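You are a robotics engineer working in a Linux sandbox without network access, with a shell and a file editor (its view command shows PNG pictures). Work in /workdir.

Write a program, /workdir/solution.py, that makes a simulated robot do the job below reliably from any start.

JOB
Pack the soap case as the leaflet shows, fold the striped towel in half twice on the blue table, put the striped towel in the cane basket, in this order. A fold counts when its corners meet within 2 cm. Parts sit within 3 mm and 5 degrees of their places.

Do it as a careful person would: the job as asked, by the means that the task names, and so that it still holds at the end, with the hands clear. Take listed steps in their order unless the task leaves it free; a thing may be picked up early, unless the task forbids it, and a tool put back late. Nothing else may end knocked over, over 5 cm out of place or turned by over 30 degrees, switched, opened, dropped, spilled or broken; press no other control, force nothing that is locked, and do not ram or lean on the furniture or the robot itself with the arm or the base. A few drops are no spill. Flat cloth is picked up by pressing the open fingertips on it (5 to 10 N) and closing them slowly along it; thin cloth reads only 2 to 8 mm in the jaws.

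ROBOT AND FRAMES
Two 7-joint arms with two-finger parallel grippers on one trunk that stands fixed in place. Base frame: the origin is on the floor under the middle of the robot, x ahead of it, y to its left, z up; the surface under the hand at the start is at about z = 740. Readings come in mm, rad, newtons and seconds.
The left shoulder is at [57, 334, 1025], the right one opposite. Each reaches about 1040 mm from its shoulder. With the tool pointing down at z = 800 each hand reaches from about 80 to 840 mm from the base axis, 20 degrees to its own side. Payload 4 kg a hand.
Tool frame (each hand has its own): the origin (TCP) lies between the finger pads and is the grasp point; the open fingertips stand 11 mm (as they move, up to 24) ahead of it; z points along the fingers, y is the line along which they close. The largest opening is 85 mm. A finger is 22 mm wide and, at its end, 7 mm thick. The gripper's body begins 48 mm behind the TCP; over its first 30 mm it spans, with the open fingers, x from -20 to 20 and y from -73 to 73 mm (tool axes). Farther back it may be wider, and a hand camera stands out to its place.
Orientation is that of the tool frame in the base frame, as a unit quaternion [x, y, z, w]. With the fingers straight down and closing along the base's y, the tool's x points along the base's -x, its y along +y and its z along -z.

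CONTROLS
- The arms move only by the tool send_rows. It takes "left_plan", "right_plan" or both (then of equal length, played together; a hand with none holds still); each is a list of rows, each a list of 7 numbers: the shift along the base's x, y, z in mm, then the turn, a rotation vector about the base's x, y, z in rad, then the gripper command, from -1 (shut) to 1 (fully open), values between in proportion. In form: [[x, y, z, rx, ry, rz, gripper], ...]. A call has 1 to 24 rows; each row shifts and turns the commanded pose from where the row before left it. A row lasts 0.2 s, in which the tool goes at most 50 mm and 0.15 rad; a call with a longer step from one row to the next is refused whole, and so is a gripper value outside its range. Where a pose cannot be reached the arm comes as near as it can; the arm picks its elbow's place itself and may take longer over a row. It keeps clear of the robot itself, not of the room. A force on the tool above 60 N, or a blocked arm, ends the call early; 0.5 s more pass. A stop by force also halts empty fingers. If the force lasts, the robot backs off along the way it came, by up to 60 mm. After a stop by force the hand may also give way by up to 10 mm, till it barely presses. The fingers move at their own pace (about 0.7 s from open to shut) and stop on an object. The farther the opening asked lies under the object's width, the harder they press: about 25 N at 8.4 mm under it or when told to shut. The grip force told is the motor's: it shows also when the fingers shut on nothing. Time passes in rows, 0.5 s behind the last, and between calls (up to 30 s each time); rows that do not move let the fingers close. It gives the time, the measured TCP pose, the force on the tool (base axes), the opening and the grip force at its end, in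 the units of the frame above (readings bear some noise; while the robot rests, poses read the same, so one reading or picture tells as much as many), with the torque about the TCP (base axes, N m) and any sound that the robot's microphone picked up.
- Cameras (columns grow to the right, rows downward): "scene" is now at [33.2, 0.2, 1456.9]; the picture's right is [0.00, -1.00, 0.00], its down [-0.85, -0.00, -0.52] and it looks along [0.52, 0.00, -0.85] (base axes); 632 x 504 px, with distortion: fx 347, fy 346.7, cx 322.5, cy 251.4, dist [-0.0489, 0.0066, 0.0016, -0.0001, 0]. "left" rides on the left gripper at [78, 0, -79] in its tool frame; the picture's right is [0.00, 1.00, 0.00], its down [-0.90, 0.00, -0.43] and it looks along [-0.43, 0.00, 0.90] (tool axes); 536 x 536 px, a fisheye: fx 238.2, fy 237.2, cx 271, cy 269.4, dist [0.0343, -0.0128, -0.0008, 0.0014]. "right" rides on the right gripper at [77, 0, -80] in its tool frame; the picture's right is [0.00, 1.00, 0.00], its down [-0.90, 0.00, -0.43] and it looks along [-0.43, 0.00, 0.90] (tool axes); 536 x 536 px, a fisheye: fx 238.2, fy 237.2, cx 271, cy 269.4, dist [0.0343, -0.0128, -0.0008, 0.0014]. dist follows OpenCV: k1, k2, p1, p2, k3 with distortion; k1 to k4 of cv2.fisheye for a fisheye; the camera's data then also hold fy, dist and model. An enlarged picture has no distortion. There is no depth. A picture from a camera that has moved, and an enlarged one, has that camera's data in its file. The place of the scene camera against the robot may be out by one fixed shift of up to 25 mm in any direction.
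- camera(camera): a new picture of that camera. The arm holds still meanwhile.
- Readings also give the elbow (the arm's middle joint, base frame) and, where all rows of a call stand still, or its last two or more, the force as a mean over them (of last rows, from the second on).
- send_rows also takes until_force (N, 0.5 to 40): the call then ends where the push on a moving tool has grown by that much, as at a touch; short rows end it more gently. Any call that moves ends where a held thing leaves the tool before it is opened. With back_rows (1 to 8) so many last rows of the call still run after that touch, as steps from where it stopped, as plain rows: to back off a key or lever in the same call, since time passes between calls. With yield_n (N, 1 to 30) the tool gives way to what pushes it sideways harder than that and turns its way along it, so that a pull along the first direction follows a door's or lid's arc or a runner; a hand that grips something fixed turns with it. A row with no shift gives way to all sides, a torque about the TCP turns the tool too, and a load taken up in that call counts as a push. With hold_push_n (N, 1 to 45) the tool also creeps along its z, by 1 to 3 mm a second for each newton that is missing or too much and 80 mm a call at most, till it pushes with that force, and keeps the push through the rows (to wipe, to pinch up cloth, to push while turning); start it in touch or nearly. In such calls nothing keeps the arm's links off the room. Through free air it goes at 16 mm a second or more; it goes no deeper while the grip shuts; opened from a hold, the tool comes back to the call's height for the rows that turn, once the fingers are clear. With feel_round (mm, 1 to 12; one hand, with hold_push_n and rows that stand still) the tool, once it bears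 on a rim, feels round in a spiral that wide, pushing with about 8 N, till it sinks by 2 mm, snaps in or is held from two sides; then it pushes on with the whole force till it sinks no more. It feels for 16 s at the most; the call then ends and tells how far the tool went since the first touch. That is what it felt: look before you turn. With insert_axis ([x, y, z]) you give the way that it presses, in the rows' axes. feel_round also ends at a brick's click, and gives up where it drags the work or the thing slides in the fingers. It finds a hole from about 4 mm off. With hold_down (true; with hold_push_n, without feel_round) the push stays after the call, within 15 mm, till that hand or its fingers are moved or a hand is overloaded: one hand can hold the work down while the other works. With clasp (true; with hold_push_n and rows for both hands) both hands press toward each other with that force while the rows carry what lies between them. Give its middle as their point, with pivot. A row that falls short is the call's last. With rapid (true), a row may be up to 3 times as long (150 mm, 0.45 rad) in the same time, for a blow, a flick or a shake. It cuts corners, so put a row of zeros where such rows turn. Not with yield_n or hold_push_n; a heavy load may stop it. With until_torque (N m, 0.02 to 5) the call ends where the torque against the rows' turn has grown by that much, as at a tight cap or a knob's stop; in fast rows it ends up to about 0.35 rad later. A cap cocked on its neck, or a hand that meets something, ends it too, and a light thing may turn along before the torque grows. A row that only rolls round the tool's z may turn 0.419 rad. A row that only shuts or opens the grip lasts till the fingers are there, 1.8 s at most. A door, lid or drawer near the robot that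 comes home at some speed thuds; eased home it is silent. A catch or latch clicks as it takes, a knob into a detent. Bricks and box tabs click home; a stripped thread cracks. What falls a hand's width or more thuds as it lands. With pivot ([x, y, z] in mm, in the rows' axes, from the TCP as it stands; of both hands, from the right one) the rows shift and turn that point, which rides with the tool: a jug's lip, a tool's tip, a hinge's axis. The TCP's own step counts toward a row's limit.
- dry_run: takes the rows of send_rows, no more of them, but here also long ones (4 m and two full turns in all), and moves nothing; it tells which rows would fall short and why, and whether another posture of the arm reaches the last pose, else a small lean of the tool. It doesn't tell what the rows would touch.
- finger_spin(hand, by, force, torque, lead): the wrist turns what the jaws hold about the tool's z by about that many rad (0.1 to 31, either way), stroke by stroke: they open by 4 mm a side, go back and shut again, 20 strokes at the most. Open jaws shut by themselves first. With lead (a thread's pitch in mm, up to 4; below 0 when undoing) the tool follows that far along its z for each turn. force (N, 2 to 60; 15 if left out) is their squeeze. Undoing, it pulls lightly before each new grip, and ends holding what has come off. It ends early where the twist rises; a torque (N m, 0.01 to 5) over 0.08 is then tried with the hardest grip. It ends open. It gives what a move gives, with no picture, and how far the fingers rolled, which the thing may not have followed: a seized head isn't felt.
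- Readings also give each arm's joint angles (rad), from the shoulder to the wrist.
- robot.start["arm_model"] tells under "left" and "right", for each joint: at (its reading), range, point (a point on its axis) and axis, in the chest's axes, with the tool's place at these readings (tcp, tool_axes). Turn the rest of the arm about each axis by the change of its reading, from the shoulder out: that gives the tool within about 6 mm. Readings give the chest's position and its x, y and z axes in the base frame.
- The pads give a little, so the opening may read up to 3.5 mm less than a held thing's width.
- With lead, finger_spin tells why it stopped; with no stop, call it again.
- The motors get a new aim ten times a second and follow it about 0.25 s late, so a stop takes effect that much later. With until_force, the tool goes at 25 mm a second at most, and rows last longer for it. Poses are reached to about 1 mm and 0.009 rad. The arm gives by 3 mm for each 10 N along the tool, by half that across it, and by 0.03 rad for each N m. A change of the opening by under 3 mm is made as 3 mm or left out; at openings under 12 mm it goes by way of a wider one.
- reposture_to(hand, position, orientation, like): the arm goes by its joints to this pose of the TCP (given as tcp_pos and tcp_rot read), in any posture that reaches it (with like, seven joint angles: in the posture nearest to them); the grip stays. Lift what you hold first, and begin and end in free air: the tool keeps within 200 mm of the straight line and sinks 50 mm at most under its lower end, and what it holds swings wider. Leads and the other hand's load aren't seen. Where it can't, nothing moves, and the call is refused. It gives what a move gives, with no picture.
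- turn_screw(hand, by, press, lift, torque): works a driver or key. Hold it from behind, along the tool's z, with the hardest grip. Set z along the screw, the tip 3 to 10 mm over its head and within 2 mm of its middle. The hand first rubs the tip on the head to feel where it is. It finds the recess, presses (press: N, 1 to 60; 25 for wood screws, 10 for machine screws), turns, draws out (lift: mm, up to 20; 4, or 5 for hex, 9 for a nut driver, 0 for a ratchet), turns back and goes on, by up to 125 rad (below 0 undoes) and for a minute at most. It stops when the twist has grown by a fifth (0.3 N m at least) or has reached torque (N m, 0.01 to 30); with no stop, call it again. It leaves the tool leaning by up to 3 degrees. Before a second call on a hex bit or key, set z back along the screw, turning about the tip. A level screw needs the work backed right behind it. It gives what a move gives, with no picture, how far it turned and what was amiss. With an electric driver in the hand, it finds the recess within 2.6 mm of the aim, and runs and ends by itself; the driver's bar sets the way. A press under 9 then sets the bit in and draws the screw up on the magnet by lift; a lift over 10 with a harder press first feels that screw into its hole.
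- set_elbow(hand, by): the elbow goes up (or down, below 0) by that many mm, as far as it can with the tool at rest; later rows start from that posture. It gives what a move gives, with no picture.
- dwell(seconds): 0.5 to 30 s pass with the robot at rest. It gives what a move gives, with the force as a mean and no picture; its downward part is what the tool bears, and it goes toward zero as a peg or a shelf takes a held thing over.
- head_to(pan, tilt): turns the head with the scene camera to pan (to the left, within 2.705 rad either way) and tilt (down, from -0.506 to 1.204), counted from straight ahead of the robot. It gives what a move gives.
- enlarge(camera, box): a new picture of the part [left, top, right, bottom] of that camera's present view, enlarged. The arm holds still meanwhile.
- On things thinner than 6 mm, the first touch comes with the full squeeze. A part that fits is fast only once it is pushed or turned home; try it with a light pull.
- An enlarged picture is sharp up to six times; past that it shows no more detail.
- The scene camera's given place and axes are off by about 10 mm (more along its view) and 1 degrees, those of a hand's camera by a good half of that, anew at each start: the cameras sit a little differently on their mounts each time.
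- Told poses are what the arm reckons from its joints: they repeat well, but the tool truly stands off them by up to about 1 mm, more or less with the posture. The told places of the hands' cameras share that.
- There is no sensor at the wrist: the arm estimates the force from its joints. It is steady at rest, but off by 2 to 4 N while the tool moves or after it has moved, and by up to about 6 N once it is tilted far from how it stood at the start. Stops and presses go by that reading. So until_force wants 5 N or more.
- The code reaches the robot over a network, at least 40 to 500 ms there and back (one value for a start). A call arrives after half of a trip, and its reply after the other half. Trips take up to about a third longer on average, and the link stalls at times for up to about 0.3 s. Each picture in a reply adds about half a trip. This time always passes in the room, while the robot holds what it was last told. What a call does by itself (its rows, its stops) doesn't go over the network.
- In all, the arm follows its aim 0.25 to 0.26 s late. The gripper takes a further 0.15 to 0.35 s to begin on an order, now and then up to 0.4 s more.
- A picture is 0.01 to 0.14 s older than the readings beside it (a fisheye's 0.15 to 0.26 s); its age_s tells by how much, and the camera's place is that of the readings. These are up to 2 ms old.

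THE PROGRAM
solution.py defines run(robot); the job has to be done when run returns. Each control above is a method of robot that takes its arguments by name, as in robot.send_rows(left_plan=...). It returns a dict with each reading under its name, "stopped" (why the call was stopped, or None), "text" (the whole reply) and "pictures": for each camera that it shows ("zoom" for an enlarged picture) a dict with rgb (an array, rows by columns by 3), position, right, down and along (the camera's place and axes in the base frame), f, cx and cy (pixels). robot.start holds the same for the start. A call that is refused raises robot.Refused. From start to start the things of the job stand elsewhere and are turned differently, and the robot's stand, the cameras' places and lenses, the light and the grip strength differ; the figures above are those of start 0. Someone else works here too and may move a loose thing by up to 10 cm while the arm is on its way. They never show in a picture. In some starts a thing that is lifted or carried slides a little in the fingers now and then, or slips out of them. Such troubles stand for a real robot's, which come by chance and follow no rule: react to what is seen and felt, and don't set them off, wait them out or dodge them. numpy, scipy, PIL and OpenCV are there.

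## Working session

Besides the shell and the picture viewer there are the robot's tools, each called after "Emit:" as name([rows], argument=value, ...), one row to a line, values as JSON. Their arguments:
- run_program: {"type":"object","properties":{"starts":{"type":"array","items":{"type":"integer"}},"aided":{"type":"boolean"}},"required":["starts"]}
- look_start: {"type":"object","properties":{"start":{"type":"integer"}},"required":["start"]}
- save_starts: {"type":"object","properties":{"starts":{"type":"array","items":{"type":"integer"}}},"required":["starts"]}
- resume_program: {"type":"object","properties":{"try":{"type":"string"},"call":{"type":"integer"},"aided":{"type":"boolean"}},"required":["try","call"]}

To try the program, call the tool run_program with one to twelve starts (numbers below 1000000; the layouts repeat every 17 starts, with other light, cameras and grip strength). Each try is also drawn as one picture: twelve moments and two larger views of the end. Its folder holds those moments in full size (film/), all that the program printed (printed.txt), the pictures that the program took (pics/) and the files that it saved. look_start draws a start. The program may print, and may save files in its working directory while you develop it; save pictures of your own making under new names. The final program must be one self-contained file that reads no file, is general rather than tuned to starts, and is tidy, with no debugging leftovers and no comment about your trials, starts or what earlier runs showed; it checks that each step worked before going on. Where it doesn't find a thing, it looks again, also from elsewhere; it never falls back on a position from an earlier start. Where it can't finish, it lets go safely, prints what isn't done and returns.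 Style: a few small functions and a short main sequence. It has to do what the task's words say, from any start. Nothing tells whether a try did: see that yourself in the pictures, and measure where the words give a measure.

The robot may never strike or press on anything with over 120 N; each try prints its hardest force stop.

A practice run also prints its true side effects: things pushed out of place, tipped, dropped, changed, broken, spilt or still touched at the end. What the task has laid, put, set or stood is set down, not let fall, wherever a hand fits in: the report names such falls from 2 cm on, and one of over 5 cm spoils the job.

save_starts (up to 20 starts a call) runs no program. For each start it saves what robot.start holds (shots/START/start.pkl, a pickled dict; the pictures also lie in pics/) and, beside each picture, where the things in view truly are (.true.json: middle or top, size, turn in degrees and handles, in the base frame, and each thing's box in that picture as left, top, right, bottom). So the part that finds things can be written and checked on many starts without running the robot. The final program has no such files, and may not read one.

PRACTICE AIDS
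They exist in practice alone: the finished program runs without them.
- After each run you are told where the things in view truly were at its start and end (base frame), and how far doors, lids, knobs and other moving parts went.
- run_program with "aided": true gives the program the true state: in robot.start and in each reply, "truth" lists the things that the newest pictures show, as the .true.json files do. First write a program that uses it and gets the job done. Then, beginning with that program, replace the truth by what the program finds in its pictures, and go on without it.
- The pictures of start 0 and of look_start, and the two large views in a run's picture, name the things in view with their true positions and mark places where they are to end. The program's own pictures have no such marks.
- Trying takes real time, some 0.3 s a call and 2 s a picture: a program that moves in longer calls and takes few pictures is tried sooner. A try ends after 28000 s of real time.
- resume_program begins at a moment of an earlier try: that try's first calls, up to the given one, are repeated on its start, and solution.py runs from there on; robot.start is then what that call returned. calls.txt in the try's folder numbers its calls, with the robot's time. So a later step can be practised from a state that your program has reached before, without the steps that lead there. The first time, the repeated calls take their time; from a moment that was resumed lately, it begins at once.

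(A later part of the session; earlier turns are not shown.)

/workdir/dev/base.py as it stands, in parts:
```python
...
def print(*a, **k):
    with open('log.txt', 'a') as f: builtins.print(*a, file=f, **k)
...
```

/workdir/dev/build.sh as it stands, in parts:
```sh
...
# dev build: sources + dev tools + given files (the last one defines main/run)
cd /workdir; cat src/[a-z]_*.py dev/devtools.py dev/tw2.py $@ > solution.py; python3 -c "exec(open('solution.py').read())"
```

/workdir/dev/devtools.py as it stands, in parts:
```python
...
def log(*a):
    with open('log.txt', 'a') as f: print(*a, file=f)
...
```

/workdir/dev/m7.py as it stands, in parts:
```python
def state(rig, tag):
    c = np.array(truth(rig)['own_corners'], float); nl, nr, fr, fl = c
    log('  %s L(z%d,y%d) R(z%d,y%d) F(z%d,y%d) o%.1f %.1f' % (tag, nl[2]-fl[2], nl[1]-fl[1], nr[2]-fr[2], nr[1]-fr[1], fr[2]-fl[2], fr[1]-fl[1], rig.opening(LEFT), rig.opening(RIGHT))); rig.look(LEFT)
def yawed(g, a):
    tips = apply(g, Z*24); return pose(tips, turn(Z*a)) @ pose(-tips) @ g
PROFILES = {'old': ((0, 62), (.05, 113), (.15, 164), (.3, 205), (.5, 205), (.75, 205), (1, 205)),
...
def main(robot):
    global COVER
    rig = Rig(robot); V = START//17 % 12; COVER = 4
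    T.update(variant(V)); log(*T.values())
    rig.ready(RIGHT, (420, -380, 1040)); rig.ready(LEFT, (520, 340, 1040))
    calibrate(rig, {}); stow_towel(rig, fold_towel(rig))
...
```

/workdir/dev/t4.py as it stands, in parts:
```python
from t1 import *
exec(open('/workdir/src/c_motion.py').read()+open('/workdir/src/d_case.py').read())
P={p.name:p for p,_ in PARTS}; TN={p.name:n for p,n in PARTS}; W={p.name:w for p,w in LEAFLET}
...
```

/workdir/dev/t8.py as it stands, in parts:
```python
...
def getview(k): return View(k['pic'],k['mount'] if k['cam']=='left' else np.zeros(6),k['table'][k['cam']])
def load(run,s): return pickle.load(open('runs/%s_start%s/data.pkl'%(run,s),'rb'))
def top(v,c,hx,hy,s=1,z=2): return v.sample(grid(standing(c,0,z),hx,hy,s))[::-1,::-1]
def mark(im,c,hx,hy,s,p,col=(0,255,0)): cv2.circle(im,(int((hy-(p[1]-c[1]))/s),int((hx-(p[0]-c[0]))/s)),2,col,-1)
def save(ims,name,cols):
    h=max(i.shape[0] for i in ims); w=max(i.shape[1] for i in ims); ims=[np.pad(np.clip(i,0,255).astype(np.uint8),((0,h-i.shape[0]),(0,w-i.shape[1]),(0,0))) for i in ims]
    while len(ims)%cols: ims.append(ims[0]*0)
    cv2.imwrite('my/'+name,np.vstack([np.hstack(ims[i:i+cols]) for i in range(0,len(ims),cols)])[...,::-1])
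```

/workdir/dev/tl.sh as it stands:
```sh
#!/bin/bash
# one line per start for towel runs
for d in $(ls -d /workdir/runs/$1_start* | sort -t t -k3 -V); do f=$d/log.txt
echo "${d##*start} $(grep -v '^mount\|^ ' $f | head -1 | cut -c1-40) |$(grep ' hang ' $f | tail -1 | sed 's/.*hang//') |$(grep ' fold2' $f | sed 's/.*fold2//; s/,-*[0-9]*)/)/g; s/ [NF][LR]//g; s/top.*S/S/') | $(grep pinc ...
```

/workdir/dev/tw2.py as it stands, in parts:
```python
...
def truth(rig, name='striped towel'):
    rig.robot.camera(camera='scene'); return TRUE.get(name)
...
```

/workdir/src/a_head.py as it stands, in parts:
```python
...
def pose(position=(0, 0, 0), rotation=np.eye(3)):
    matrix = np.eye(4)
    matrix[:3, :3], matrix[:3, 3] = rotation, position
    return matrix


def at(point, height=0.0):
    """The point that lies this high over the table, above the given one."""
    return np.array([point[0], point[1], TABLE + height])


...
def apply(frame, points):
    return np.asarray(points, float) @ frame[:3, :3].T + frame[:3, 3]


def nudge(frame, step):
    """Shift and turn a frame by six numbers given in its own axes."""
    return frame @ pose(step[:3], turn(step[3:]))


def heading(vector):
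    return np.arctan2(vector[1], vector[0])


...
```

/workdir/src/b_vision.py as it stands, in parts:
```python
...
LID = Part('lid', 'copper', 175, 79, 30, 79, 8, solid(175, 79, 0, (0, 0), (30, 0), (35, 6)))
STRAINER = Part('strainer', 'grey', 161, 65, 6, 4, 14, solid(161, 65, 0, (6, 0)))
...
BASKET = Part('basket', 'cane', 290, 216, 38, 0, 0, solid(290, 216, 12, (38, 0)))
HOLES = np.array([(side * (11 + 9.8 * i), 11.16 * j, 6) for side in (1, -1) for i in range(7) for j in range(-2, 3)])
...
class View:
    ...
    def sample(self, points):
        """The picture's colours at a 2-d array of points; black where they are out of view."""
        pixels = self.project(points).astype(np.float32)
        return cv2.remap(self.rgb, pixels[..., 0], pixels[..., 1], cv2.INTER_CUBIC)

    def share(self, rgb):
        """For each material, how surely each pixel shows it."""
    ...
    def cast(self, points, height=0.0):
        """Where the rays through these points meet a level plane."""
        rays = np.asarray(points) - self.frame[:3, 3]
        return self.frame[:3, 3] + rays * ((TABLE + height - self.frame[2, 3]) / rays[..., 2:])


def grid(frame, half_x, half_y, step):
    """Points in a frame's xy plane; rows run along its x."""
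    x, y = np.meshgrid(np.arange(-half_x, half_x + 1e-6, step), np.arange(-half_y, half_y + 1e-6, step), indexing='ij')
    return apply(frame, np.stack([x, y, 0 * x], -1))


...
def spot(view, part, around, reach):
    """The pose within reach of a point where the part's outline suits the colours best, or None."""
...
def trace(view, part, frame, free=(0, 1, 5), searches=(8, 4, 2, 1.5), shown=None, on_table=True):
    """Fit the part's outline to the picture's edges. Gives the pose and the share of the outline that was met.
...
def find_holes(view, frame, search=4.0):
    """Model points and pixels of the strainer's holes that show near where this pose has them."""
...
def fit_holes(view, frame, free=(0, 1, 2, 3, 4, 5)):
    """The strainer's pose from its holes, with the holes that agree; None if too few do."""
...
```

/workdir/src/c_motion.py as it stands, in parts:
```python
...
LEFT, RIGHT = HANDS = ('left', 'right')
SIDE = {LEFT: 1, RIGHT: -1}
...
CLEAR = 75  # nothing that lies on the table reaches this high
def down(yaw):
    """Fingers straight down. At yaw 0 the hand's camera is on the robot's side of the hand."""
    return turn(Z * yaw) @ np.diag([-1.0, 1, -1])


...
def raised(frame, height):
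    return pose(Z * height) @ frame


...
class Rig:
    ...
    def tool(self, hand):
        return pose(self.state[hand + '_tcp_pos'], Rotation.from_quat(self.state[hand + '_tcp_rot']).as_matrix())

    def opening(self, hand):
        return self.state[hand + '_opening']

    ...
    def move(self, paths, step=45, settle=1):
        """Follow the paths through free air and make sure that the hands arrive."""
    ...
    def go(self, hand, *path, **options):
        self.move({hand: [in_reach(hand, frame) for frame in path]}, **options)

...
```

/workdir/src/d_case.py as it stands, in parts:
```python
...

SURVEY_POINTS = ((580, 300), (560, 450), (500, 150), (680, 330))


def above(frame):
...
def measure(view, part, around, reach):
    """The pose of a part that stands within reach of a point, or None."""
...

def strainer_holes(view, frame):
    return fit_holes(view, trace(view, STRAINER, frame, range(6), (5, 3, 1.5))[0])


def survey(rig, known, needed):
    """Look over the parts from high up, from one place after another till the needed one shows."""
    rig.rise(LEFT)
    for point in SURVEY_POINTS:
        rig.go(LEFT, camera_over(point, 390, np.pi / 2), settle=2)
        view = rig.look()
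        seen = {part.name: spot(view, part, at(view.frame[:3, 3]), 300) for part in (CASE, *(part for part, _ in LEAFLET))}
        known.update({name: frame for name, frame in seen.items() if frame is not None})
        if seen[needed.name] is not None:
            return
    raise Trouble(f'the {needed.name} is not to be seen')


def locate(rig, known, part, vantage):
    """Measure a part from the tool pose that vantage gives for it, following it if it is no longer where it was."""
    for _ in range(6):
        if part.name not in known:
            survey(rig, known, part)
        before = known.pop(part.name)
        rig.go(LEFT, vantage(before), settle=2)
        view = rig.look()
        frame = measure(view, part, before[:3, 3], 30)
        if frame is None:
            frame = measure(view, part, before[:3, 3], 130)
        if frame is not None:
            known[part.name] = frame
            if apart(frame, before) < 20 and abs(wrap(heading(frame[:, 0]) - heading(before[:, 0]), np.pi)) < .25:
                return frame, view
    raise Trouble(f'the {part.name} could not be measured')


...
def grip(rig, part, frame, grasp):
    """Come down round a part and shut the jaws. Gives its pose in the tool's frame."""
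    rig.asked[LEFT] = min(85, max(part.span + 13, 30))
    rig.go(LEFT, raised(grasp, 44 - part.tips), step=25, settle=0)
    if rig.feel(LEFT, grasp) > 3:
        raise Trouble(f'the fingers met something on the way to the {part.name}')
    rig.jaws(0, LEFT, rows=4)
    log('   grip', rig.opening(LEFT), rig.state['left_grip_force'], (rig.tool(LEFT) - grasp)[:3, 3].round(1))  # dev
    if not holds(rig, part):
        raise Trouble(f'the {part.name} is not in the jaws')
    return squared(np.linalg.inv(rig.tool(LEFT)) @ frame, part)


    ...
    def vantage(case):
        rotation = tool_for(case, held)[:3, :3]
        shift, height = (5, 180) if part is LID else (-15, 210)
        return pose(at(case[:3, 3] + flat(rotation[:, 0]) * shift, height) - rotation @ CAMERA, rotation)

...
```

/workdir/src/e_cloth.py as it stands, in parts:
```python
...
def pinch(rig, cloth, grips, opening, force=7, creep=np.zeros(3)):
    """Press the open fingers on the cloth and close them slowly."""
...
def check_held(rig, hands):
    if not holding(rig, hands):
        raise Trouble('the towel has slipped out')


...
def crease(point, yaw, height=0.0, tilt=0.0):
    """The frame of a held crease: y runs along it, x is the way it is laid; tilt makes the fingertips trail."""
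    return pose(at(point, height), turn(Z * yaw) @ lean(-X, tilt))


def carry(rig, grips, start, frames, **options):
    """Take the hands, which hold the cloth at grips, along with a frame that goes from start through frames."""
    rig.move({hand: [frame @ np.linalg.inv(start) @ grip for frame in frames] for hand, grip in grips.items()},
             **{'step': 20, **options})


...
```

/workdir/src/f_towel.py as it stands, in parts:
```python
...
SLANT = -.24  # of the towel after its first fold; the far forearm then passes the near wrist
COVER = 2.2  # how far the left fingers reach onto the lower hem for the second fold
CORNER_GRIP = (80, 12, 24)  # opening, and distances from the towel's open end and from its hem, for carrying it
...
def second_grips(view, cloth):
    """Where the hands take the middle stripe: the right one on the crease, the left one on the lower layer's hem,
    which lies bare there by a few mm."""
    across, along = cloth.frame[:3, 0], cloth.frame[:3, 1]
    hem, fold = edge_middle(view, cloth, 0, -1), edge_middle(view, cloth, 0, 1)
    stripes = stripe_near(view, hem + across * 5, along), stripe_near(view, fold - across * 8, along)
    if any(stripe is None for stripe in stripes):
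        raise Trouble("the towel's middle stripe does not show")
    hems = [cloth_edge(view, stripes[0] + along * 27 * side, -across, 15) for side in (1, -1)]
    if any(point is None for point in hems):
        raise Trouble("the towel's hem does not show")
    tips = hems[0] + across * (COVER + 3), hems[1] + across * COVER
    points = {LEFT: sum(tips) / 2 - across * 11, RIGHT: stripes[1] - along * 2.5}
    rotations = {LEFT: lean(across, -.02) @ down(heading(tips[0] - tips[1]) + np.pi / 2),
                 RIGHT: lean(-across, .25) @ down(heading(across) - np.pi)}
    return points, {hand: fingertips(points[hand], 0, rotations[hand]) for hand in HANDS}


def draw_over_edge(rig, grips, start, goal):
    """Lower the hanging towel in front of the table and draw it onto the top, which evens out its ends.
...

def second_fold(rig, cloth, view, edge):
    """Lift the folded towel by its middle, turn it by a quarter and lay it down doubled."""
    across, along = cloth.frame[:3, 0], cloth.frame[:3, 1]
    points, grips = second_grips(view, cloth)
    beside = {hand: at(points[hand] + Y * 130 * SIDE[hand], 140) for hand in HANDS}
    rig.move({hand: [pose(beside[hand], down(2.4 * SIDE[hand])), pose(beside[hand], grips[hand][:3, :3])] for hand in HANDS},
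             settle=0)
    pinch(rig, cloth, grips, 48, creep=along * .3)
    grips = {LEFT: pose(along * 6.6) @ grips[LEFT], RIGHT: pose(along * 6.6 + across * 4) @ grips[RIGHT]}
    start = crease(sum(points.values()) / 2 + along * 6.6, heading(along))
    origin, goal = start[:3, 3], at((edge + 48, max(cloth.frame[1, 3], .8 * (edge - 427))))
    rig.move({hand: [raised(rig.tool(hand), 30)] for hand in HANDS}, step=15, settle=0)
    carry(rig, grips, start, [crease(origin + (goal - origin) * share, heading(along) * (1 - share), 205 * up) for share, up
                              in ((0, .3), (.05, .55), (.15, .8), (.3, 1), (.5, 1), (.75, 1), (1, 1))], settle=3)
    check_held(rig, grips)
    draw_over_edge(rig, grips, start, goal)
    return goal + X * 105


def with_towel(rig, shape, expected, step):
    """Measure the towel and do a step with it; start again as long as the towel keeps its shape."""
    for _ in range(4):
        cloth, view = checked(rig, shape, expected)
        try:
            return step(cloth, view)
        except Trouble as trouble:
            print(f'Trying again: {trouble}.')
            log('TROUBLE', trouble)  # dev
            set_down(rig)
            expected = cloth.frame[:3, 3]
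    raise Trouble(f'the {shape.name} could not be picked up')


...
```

```bash
cd /workdir; python3 - <<'E'
import re
p='src/f_towel.py'; s=open(p).read()
s=s.replace("COVER = 2.2 ","COVER = 4 ")
old=s[s.index("def second_fold"):s.index("def with_towel")]
new='''def second_fold(rig, cloth, view, edge):
    """Lift the folded towel by its middle, turning it by a quarter while its ends still drag, and lay it down doubled."""
    across, yaw = cloth.frame[:3, 0], heading(cloth.frame[:, 1])
    points, grips = second_grips(view, cloth)
    beside = {hand: at(points[hand] + Y * 130 * SIDE[hand], 140) for hand in HANDS}
    rig.move({hand: [pose(beside[hand], down(2.4 * SIDE[hand])), pose(beside[hand], grips[hand][:3, :3])] for hand in HANDS},
             settle=0)
    pinch(rig, cloth, grips, 48)
    grips[RIGHT] = pose(across * 4) @ grips[RIGHT]
    start = crease(sum(points.values()) / 2, yaw)
    origin, goal = start[:3, 3], at((edge + 48, max(cloth.frame[1, 3], .8 * (edge - 427))))
    rig.move({hand: [raised(rig.tool(hand), 30)] for hand in HANDS}, step=15, settle=0)
    carry(rig, grips, start, [crease(origin + (goal - origin) * share, yaw * (1 - share), height) for share, height
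                              in ((.15, 50), (.35, 80), (.6, 115), (.85, 155), (1, 205))], settle=4)
    state(rig, 'hang')  # dev
    check_held(rig, grips)
    draw_over_edge(rig, grips, start, goal)
    return goal + X * 105


'''
s=s.replace(old,new)
s=s.replace("points = {LEFT: sum(tips) / 2 - across * 11, RIGHT: stripes[1] - along * 2.5}","points = {LEFT: sum(tips) / 2 - across * 11 + along * 2, RIGHT: stripes[1]}")
open(p,'w').write(s)
open('dev/tw2.py','a').write('''def state(rig, tag):
    if not TRUE: return
    c = np.array(truth(rig)['own_corners'], float); nl, nr, fr, fl = c
    log('  %s L(z%d,y%d) R(z%d,y%d) F(z%d,y%d) o%.1f %.1f' % (tag, nl[2]-fl[2], nl[1]-fl[1], nr[2]-fr[2], nr[1]-fr[1], fr[2]-fl[2], fr[1]-fl[1], rig.opening(LEFT), rig.opening(RIGHT)))
''')
E
dev/tl.sh 056; for s in 3744 3817 3690 3856; do echo == $s; cat runs/056_start$s/log.txt | cut -c1-200 | tail -7; done; cat dev/t8.py dev/t11.py dev/t12.py
```

```text
3672 -2.5 -2.5 early 0 | L(z-1,y12) R(z6,y-6) F(z-1,y-1) o2.4 4.3 |(-1,1)(1,-2)(1,7)(0,-6) S 13 |  (10.0, 22.2) S 12(0,2)(0,-2)(-1,6)(1,-5) t 39 S 11 
3690 2.5 -2.5 early 0 | L(z-1,y8) R(z5,y-9) F(z0,y0) o2.0 4.1 |(-1,3)(1,-4)(1,6)(-1,-4) S 10 |  (7.5, 20.4) S 14(3,2)(-3,-1)(-1,3)(1,-4) t 43 S 8 dev_run main stow_towel <run_path>.Trouble: the towel does not lie wholly in the basket
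3708 -2.5 2 early 0 | L(z-1,y14) R(z4,y-2) F(z1,y1) o1.9 2.8 |(-1,2)(1,-2)(1,6)(0,-5) S 11 |  (13.6, 25.0) S 10(2,2)(-3,-2)(-1,5)(2,-5) t 41 S 11 
3726 2.5 2 early 0 | L(z-1,y12) R(z4,y-7) F(z0,y-2) o2.1 4.0 |(-1,1)(1,-2)(0,6)(0,-6) S 12 |  (13.7, 26.8) S 9(2,1)(-3,-2)(-1,5)(2,-4) t 39 S 10 
3744 -2.5 -2.5 low 0 | L(z-1,y11) R(z5,y0) F(z0,y1) o2.0 2.8 |(-1,1)(1,-2)(2,6)(-1,-6) S 12 |  (13.2, 38.4) S 190(84,76)(-80,-75)(-72,-68)(68,68) t 47 S 222 dev_run main stow_towel <run_path>.Trouble: the towel does not lie wholly in the basket
3762 2.5 -2.5 low 0 | L(z-2,y9) R(z5,y0) F(z-2,y-4) o2.0 3.6 |(1,2)(-2,-4)(-1,2)(3,0) S 8 |  (9.2, 20.3) S 13(6,1)(-6,1)(-2,3)(1,-5) t 35 S 12 
3781 -2.5 2 low 0 | L(z-1,y15) R(z5,y-4) F(z1,y0) o2.0 2.8 |(-2,5)(0,-6)(2,6)(0,-6) S 12 |  (12.4, 37.3) S 17(4,5)(-6,-5)(0,6)(2,-5) t 39 S 15 
3799 2.5 2 low 0 | L(z-2,y8) R(z7,y1) F(z-2,y-5) o2.8 3.6 |(0,4)(0,-2)(-2,0)(2,-2) S 9 |  (8.4, 23.3) S 11(7,1)(-8,-1)(-1,1)(2,-1) t 47 S 16 
3817 -2.5 -2.5 mid 0 | L(z-2,y9) R(z7,y-1) F(z-2,y-4) o2.7 3.2 |(0,6)(1,-4)(-2,-1)(1,-2) S 11 |  (7.3, 33.6) S 9(17,2)(-19,5)(-16,4)(18,-11) t 40 S 40 
3835 2.5 -2.5 mid 0 | L(z-2,y8) R(z6,y-3) F(z-2,y-3) o2.4 3.3 |(0,5)(0,-5)(0,2)(0,-3) S 11 |  (7.5, 25.3) S 14(3,5)(-6,-3)(0,2)(3,-4) t 40 S 13 
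3856 -2.5 2 mid 0 | | |   dev_run main calibrate locate <run_path>.Trouble: the strainer could not be measured
3875 2.5 2 mid 0 | L(z-2,y14) R(z5,y-5) F(z0,y2) o2.1 3.2 |(-2,6)(0,-6)(2,5)(0,-5) S 13 |  (13.6, 28.6) S 16(7,4)(-9,-2)(2,4)(1,-5) t 34 S 17 
== 3744
   pinch (13.2, 38.4)
  153 hang3 NL(-53,-13,0) NR(44,-2,158) FR(48,8,160) FL(-39,8,13) top 203 S 190
   basket again 0.86 [ 2. -2.]
    stop stopped in row 3 (right hand): the held thing left the tool; the comma
  169 END NL(84,76,0) NR(-80,-75,5) FR(-72,-68,5) FL(68,68,3) top 47 S 222
   inside 0.77 529
dev_run main stow_towel <run_path>.Trouble: the towel does not lie wholly in the basket
== 3817
   pinch (2.7, 4.0) (3.2, 36.5)
  hang L(z-2,y9) R(z7,y-1) F(z-2,y-4) o2.7 3.2
  139 fold2 NL(0,6,0) NR(1,-4,5) FR(-2,-1,3) FL(1,-2,2) top 22 S 11
   pinch (7.3, 33.6)
  178 hang3 NL(2,4,169) NR(-2,-4,166) FR(0,0,169) FL(0,-2,170) top 205 S 9
  195 END NL(17,2,7) NR(-19,5,5) FR(-16,4,5) FL(18,-11,5) top 40 S 40
   inside 0.64 0
== 3690
  119 fold2 NL(-1,3,0) NR(1,-4,5) FR(1,6,3) FL(-1,-4,2) top 23 S 10
   pinch (7.5, 20.4)
  152 hang3 NL(4,4,159) NR(-3,-6,165) FR(-1,4,164) FL(1,-2,161) top 206 S 14
    stop stopped in row 3 (right hand): the held thing left the tool; the comma
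  168 END NL(3,2,6) NR(-3,-1,9) FR(-1,3,9) FL(1,-4,7) top 43 S 8
   inside 0.59 90
dev_run main stow_towel <run_path>.Trouble: the towel does not lie wholly in the basket
== 3856
-2.5 2 mid 0
dev_run main calibrate locate <run_path>.Trouble: the strainer could not be measured
import pickle,glob,sys,time
exec(open('src/a_head.py').read()); exec(open('src/b_vision.py').read()); log=print
def getview(k): return View(k['pic'],k['mount'] if k['cam']=='left' else np.zeros(6),k['table'][k['cam']])
def load(run,s): return pickle.load(open('runs/%s_start%s/data.pkl'%(run,s),'rb'))
def top(v,c,hx,hy,s=1,z=2): return v.sample(grid(standing(c,0,z),hx,hy,s))[::-1,::-1]
def mark(im,c,hx,hy,s,p,col=(0,255,0)): cv2.circle(im,(int((hy-(p[1]-c[1]))/s),int((hx-(p[0]-c[0]))/s)),2,col,-1)
def save(ims,name,cols):
    h=max(i.shape[0] for i in ims); w=max(i.shape[1] for i in ims); ims=[np.pad(np.clip(i,0,255).astype(np.uint8),((0,h-i.shape[0]),(0,w-i.shape[1]),(0,0))) for i in ims]
    while len(ims)%cols: ims.append(ims[0]*0)
    cv2.imwrite('my/'+name,np.vstack([np.hstack(ims[i:i+cols]) for i in range(0,len(ims),cols)])[...,::-1])
exec(open('dev/t8.py').read())
import glob
ims=[]
for run in sys.argv[1:]:
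  for d in sorted(glob.glob('runs/%s_*'%run)):
    s=d.split('start')[-1]; K=load(run,s); i=[k for k in K if k['tag'].startswith('take_packet')]
    if not i: continue
    k=i[-1]; im=cv2.resize(np.clip(getview(k).rgb[240:400,170:370],0,255),None,fx=1.6,fy=1.6,interpolation=cv2.INTER_CUBIC)
    o=re.findall(r'pinch \(([\d.]+), ([\d.]+)\)\n',open(d+'/log.txt').read())
    cv2.putText(im,s+' '+str(o[-1]),(2,14),0,.5,(255,255,0)); ims.append(im)
save(ims,'a5.png',6)
exec(open('dev/t8.py').read())
ims=[]
for d in sorted(glob.glob('runs/049_start*')):
    K=pickle.load(open(d+'/data.pkl','rb'))
    out=[]
    for k in (next(k for k in K if 'find_basket' in k['tag']), K[-1]):
        v=getview(k); f=spot(v,BASKET,at(v.frame[:3,3]),220)
        if f is None: out.append(None); continue
        P=grid(f@pose(Z*8),170,130,2); rgb=v.sample(P); sh=v.share(rgb)
        m=cv2.blur(sh['cloth']-sh['cane'],(7,7))>.2
        inner=(abs(apply(np.linalg.inv(f),P))[...,:2]<(140,103)).all(-1)
        out.append((round(spot.score,2), round((m&inner).sum()*4/200/143,2), round((m&~inner).sum()*4/200/143,2)))
    ims+= [rgb, np.repeat(m[...,None]*255,3,-1)]
    print(d[-4:],out)
save(ims,'a1.png',8)
```

```bash
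cd /workdir; cat > dev/t13.py <<'E'
exec(open('dev/t8.py').read())
ims=[]
for s in ('3690','3744','3817','3672'):
    K=load('056',s); k=K[-1]; v=getview(k); f=spot(v,BASKET,at(v.frame[:3,3]),220)
    P=grid(f@pose(Z*8),165,128,1); rgb=v.sample(P); sh=v.share(rgb)
    m=cv2.blur(sh['cloth']-sh['cane'],(13,13))>.2
    ims+=[rgb,np.repeat(m[...,None]*255,3,-1)]
save(ims,'a1.png',4)
K=load('056','3856')
ims=[]
for k in K:
    v=getview(k); c=[t for t in k['truth'].values() if 'strainer' in t['name']][0]['centre']
    f=spot(v,STRAINER,at(c),30); sc=spot.score
    r=None
    if f is not None:
        f2,met=trace(v,STRAINER,f); h=fit_holes(v,trace(v,STRAINER,f2,range(6),(5,3,1.5))[0]); r=(round(met,2),h and len(h[1]),(f2[:2,3]-c[:2]).round(1))
    print(k['tag'],np.round(c),v.frame[:3,3].round(),round(sc,2),r)
    ims.append(cv2.resize(v.rgb,(268,268)))
save(ims,'a2.png',5)
E
python3 dev/t13.py
```

```text
survey/locate/calibrate [454. 245. 761.] [ 579.  301. 1130.] 1.18 (np.float64(0.35), 70, array([-14.3,  -1.8]))
locate/calibrate/main [454. 245. 761.] [481. 214. 941.] 1.09 (np.float64(0.26), 70, array([-10.9,   8.3]))
locate/calibrate/main [454. 245. 761.] [442. 251. 914.] 1.08 (np.float64(0.49), None, array([13. , 10.6]))
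survey/locate/calibrate [454. 245. 761.] [ 580.  301. 1130.] 1.17 (np.float64(0.5), 70, array([-12.9,  -2.2]))
locate/calibrate/main [454. 245. 761.] [440. 240. 916.] 1.08 (np.float64(0.5), None, array([ 5.8, 11.7]))
survey/locate/calibrate [454. 245. 761.] [ 580.  302. 1130.] 1.18 (np.float64(0.5), 70, array([-13.1,  -2.2]))
locate/calibrate/main [454. 245. 761.] [440. 239. 916.] 1.07 (np.float64(0.5), None, array([ 5.5, 11.5]))
survey/locate/calibrate [454. 245. 761.] [ 580.  301. 1130.] 1.17 (np.float64(0.34), 70, array([-15. ,  -1.9]))
locate/calibrate/main [454. 245. 761.] [439. 239. 916.] 1.07 (np.float64(0.5), None, array([ 5.6, 11.8]))
survey/locate/calibrate [454. 245. 761.] [ 580.  301. 1130.] 1.17 (np.float64(0.5), 70, array([-13.1,  -2.2]))
locate/calibrate/main [454. 245. 761.] [440. 239. 916.] 1.07 (np.float64(0.5), None, array([ 5. , 11.6]))
survey/locate/calibrate [454. 245. 761.] [ 579.  301. 1131.] 1.17 (np.float64(0.34), 70, array([-14.6,  -1.9]))
locate/calibrate/main [454. 245. 761.] [437. 242. 914.] 1.07 (np.float64(0.5), None, array([ 5.9, 11.7]))
```

View /workdir/my/a1.png

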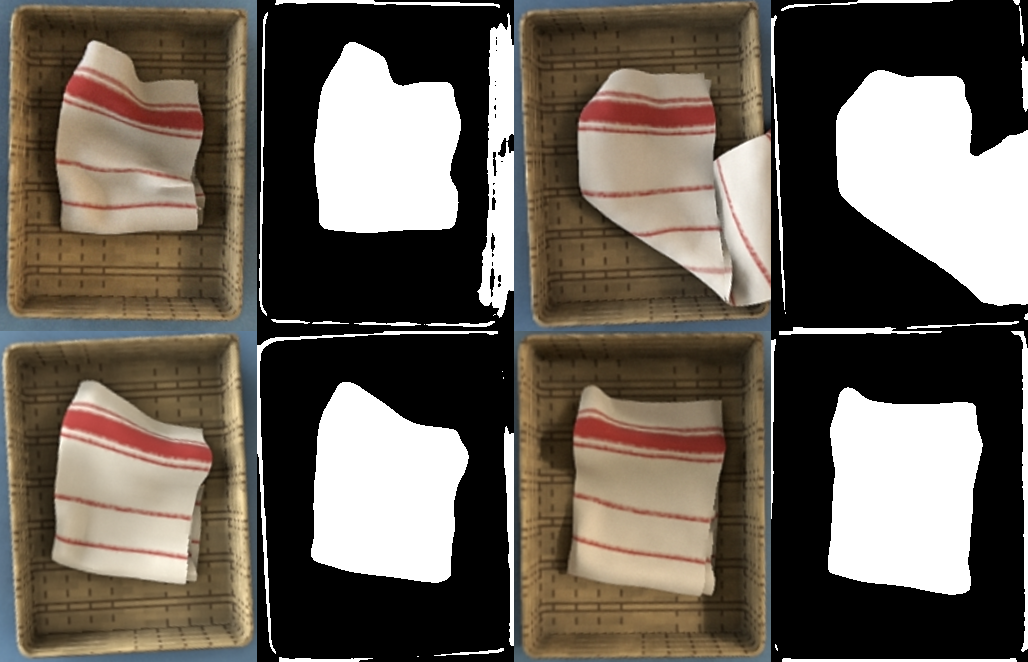

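View /workdir/my/a2.png

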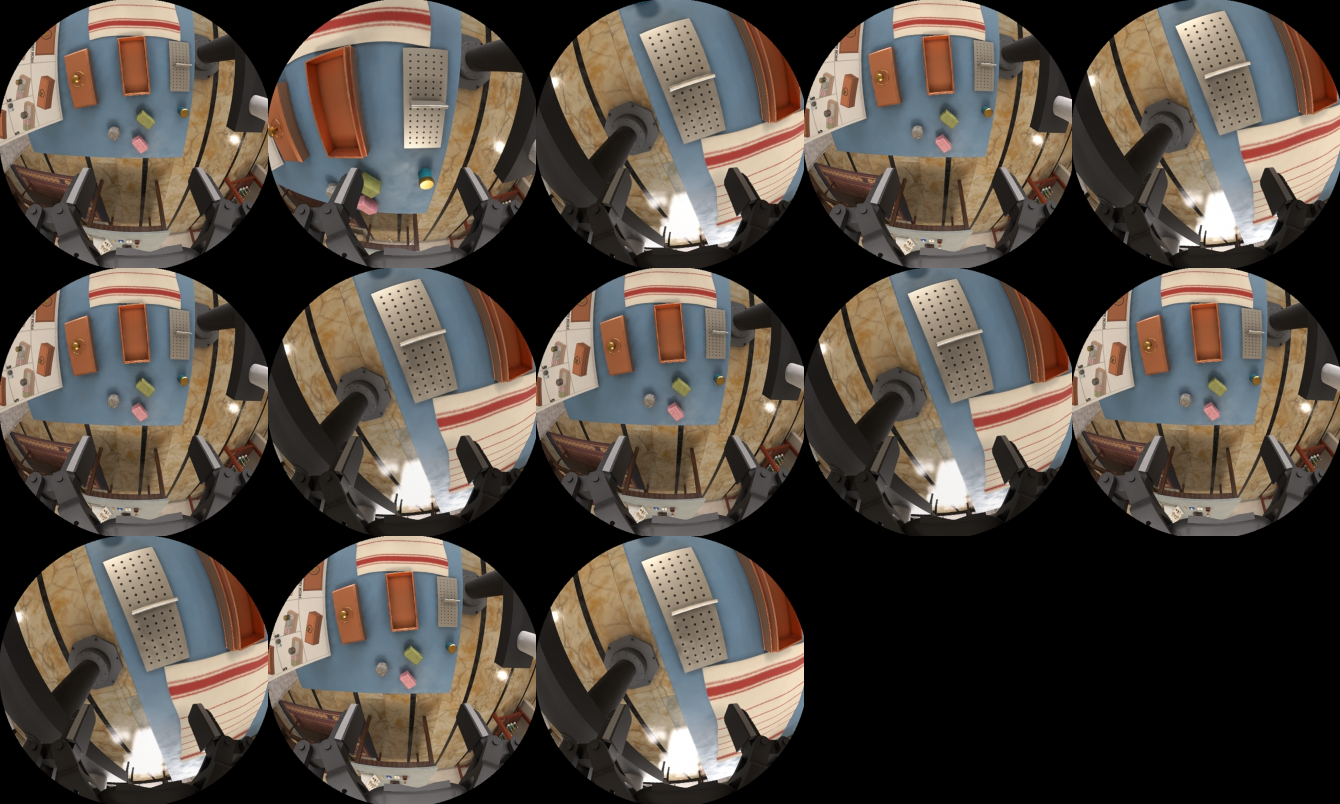

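```bash
cd /workdir; cat > dev/t14.py <<'E'
exec(open('dev/t8.py').read())
K=load('056','3856'); ims=[]
for k in (K[2],K[4]):
    v=getview(k); c=[t for t in k['truth'].values() if 'strainer' in t['name']][0]['centre']
    f=spot(v,STRAINER,at(c),30); f2,met=trace(v,STRAINER,f); f3=trace(v,STRAINER,f2,range(6),(5,3,1.5))[0]
    im=top(v,c,70,110,.5,6).copy()
    for fr,col in ((f,(255,0,0)),(f2,(0,255,0)),(f3,(0,0,255))):
        h=fit_holes(v,fr); print(len(find_holes(v,fr,4.5)[0]), h and len(h[1]), (fr[:3,3]-at(c)).round(1), np.degrees(Rotation.from_matrix(fr[:3,:3]).as_rotvec()).round(1))
        for p in v.cast(apply(fr,HOLES[::3]),6): mark(im,c,70,110,.5,p,col)
    ims.append(im)
save(ims,'a1.png',2)
E
python3 dev/t14.py
```

```text
40 None [10. 12.  0.] [  0.   0. -90.]
27 23 [13.  10.6  0. ] [  0.    0.  -87.3]
34 None [ 17.3  17.4 -13.4] [ -0.1   0.2 -87.3]
40 31 [10. 14.  0.] [  0.   0. -90.]
30 None [ 5.8 11.7  0. ] [  0.    0.  -87.3]
37 None [  4.5  19.3 -13.4] [  0.1   0.1 -87.3]
```

View /workdir/my/a1.png

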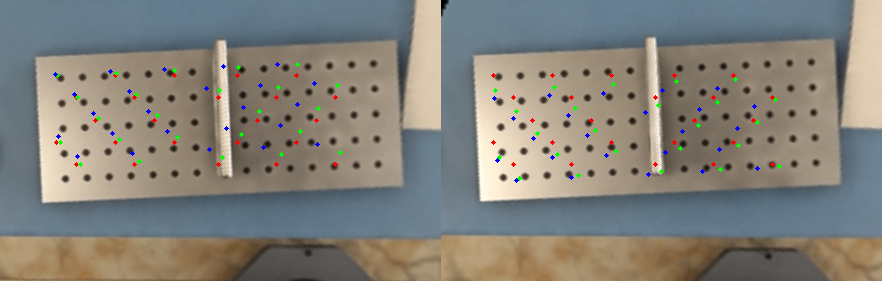

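```bash
cd /workdir; python3 - <<'E'
p='src/d_case.py'; s=open(p).read()
old=s[s.index("def strainer_holes"):s.index("def survey")]
new='''def strainer_holes(view, frame):
    """The best fit of the strainer's holes, though a camera that is not yet calibrated may misjudge its distance."""
    fits = []
    for nearer in (0, .07, -.07):
        start = trace(view, STRAINER, pose((view.frame - frame)[:3, 3] * nearer) @ frame)[0]
        fits.append(fit_holes(view, trace(view, STRAINER, start, range(6), (5, 3, 1.5))[0]))
        if fits[-1] and len(fits[-1][1]) > .9 * len(HOLES):
            break
    return max(filter(None, fits), key=lambda fit: len(fit[1]), default=None)


'''
s=s.replace(old,new)
s=s.replace('''    for _ in range(6):
        if part.name not in known:
            survey(rig, known, part)
        before = known.pop(part.name)
        rig.go(LEFT, vantage(before), settle=2)
''','''    for aside in ASIDE:
        if part.name not in known:
            survey(rig, known, part)
        before = known.pop(part.name)
        rig.go(LEFT, pose(aside) @ vantage(before), settle=2)
''')
s=s.replace('''SURVEY_POINTS = ((580, 300), (560, 450), (500, 150), (680, 330))
''','''SURVEY_POINTS = ((580, 300), (560, 450), (500, 150), (680, 330))
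ASIDE = ((0, 0, 0), (0, 0, 0), (-45, 30, 10), (20, -55, 10), (-45, -45, 30), (30, 55, 30), (0, 0, 0))  # out of a lamp's glare
''')
s=s.replace("    rig.go(LEFT, raised(grasp, 44 - part.tips), step=25, settle=0)\n","    rig.go(LEFT, raised(grasp, CLEAR - part.tips), raised(grasp, 44 - part.tips), step=35, settle=0)\n")
s=s.replace('''    rig.asked[LEFT] = min(85, max(part.span + 13, 30))
    rig.go(LEFT, raised(grasp, CLEAR - part.tips), settle=0)
    goal =''','''    goal =''')
open(p,'w').write(s)
E
cat > dev/t15.py <<'E'
exec(open('dev/t8.py').read()); exec(open('src/c_motion.py').read()); exec(open('src/d_case.py').read())
K=load('056','3856')
for k in K[:5]:
    v=getview(k); c=k['truth']['soap strainer']['centre']; f=measure(v,STRAINER,at(c),30); h=f is not None and strainer_holes(v,f); print(h and (len(h[1]),(h[0][:3,3]-at(c)).round(1)))
for d in sorted(glob.glob('runs/050_*')):
    s=d.split('start')[-1]; K=load('050',s); L=[k for k in K if k['tag'].startswith('inspect')]; out=[]
    for k in L:
        c,t=k['truth']['copper soap case'],k['truth']['copper case lid']
        if np.hypot(*(np.array(c['centre'])-t['centre'])[:2])>20: continue
        v=getview(k); case=[n[2] for kk in K for n in kk['notes'] if n[1]=='soap case'][-1]
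        f,met=trace(v,LID,case@pose(Z*22),(0,1,2,4,5),(5,3,1.5)); o=np.linalg.inv(case@pose(Z*22))@f
        out.append('%s p%.1f m%.2f true%d/%d'%(o[:3,3].round(1),np.degrees(Rotation.from_matrix(o[:3,:3]).as_rotvec()[1]),met,t['foot_top_z'][0],t['tilt']))
    print(s,*out[:3])
E
python3 dev/t15.py
```

```text
(70, array([-7.6, -3. , 18. ]))
(70, array([-7.1, -3.3, 18.4]))
(70, array([ 7.3,  1.2, 18.4]))
(70, array([-7.7, -3.4, 18.4]))
(70, array([ 7.7,  1.3, 18.6]))
3060 [-0.2 -0.  -1. ] p-0.6 m0.96 true762/0
3061 [-0.   0.1 -1.1] p-0.0 m0.99 true762/0
3062 [-0.3  0.2  5. ] p3.3 m1.00 true762/3 [ 2.1 -0.1  4.6] p3.4 m1.00 true762/3 [ 2.2 -0.4  4.5] p3.4 m1.00 true762/3
3063 [ 0.6 -0.   4.8] p3.5 m0.98 true762/3 [ 1.9 -0.1  4.6] p3.5 m0.99 true762/3 [ 1.7 -0.2  4.7] p3.6 m0.99 true762/3
3064 [-0.   0.5  0. ] p-0.3 m0.82 true762/0
3065 [ 0.   0.1 -1.3] p-0.4 m0.96 true762/0
3066
3067 [0.1 1.3 1.3] p0.4 m0.74 true762/3 [-0.3  1.   2.1] p0.3 m0.74 true762/3 [-0.   0.7  1.9] p0.2 m0.75 true762/3
3068 [-0.4  0.3 -0.2] p-0.1 m0.93 true762/0
3069 [ 2.2  0.3 -2.1] p1.2 m0.78 true762/0 [-0.7 -0.5 -2. ] p0.6 m0.97 true762/0 [ 1.1  0.6 -1.7] p1.1 m0.78 true762/0
3070 [ 0.4  0.7 -0.5] p-0.0 m0.87 true762/0
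3071 [-0.1 -0.1 -0.8] p-0.8 m0.96 true762/0
```

```bash
cd /workdir; python3 - <<'E'
s=open('dev/t15.py').read()
s=s.replace("f,met=trace(v,LID,case@pose(Z*22),(0,1,2,4,5),(5,3,1.5));","f,met=max((trace(v,LID,nudge(case@pose(Z*22),(0,0,z,0,p,0)),(0,1,2,4,5),(5,3,1.5)) for z,p in ((0,0),(5,.06),(5,-.06),(10,0))),key=lambda a:a[1]);")
s=s[:s.index("K=load('056'")]+s[s.index("for d in sorted"):]
s=s.replace("    print(s,*out[:3])","        if s in ('3067','3069') and len(ims)<4: ims.append(top(v,c['centre'],70,110,.5,52))\n    print(s,*out[:3])\nsave(ims,'a1.png',2)").replace("for d in sorted","ims=[]\nfor d in sorted")
open('dev/t15.py','w').write(s)
E
python3 dev/t15.py; grep -A12 "pick lid" runs/050_start3068/log.txt | cut -c1-150 | head -20;  grep -A8 "pick lid" runs/050_start3062/log.txt | cut -c1-150 | head -20
```

```text
3060 [-0.2 -0.  -1. ] p-0.6 m0.96 true762/0
3061 [-0.   0.1 -1.1] p-0.0 m0.99 true762/0
3062 [-0.3  0.2  5. ] p3.3 m1.00 true762/3 [ 2.1 -0.1  4.6] p3.4 m1.00 true762/3 [ 2.2 -0.4  4.5] p3.4 m1.00 true762/3
3063 [ 0.6 -0.   4.8] p3.5 m0.99 true762/3 [ 1.9 -0.1  4.6] p3.5 m1.00 true762/3 [ 1.6 -0.2  4.8] p3.6 m1.00 true762/3
3064 [-2.7  0.5  0. ] p-0.3 m0.82 true762/0
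3065 [ 0.   0.1 -1.3] p-0.4 m0.96 true762/0
3066
3067 [-0.2  0.5  4.2] p3.2 m0.97 true762/3 [-0.1  0.3  4.6] p3.2 m0.98 true762/3 [ 0.3 -0.1  4.4] p3.2 m1.00 true762/3
3068 [-0.4  0.3 -0.2] p-0.1 m0.97 true762/0
3069 [ 0.6 -0.1 -0.6] p0.0 m0.99 true762/0 [-0.7 -0.5 -2. ] p0.6 m0.97 true762/0 [-0.3  0.3 -0.4] p0.1 m1.00 true762/0
3070 [ 0.3  0.7 -0.4] p-0.0 m0.91 true762/0
3071 [-0.1 -0.1 -0.9] p-0.8 m0.99 true762/0
176 pick lid  true[ 1.1 -1.1]
   grip 79.2 37.0 [ 0.3  0.  -0.8]
   case under lid [0.  0.1] 1.0
   in hand [-0.1 -0.   0. ] [-0. -0.  0.] 0.83 true [-0.5  0.4  0.4] tilt 0
    stop stopped in row 5 (left hand): the force on the tool changed by as much
   down (0, 0) missing 5.4 [0.2 0.5] [0.6, -1.4, -2.4] []
    stop stopped in row 5 (left hand): the force on the tool changed by as much
   down (1, 0) missing 5.3 [ 0.4 -0.7] [0.7, 1.6, -2.9] []
    stop stopped in row 5 (left hand): the force on the tool changed by as much
   down (-1, 0) missing 5.5 [0.4 0.2] [-1.0, -2.6, -3.0] []
    stop stopped in row 5 (left hand): the force on the tool changed by as much
   down (0, 1) missing 5.4 [-0.2  0.2] [0.3, -0.8, -2.2] []
    stop stopped in row 5 (left hand): the force on the tool changed by as much
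--
235 pick lid  true[ 0.6 -0.9]
   grip 79.2 36.5 [-0.2 -0.2 -0.4]
   case under lid [ 0.3 -0.2] 1.0
   in hand [-0.2  0.   0. ] [-0.  0.  0.] 0.98 true [-0.9 -0.2 -0. ] tilt 0
    stop stopped in row 4 (left hand): the force on the tool changed by as much
   down (0, 0) missing 10.2 [ 0.2 -0.2] [2.6, -0.2, -3.6] []
201 pick lid  true[ 0.1 -0.9]
   grip 79.2 20.3 [-0.   0.6  0. ]
   case under lid [-0.2  0.7] 0.84
   in hand [-0.4  0.   0. ] [ 0.  0. -0.] 0.43 true [-0.3 -0.6  0.5] tilt 0
    stop stopped in row 5 (left hand): the force on the tool changed by as much
   down (0, 0) missing 4.8 [ 0.4 -0.2] [-0.3, -0.6, -2.4] []
    stop stopped in row 6 (left hand): the force on the tool changed by as much
   press 4.9 []
   => lid [-1.9  0.5  4.1] 1.5 true [ 2.  -0.1] foot 762 yaw 0 tilt 3
```

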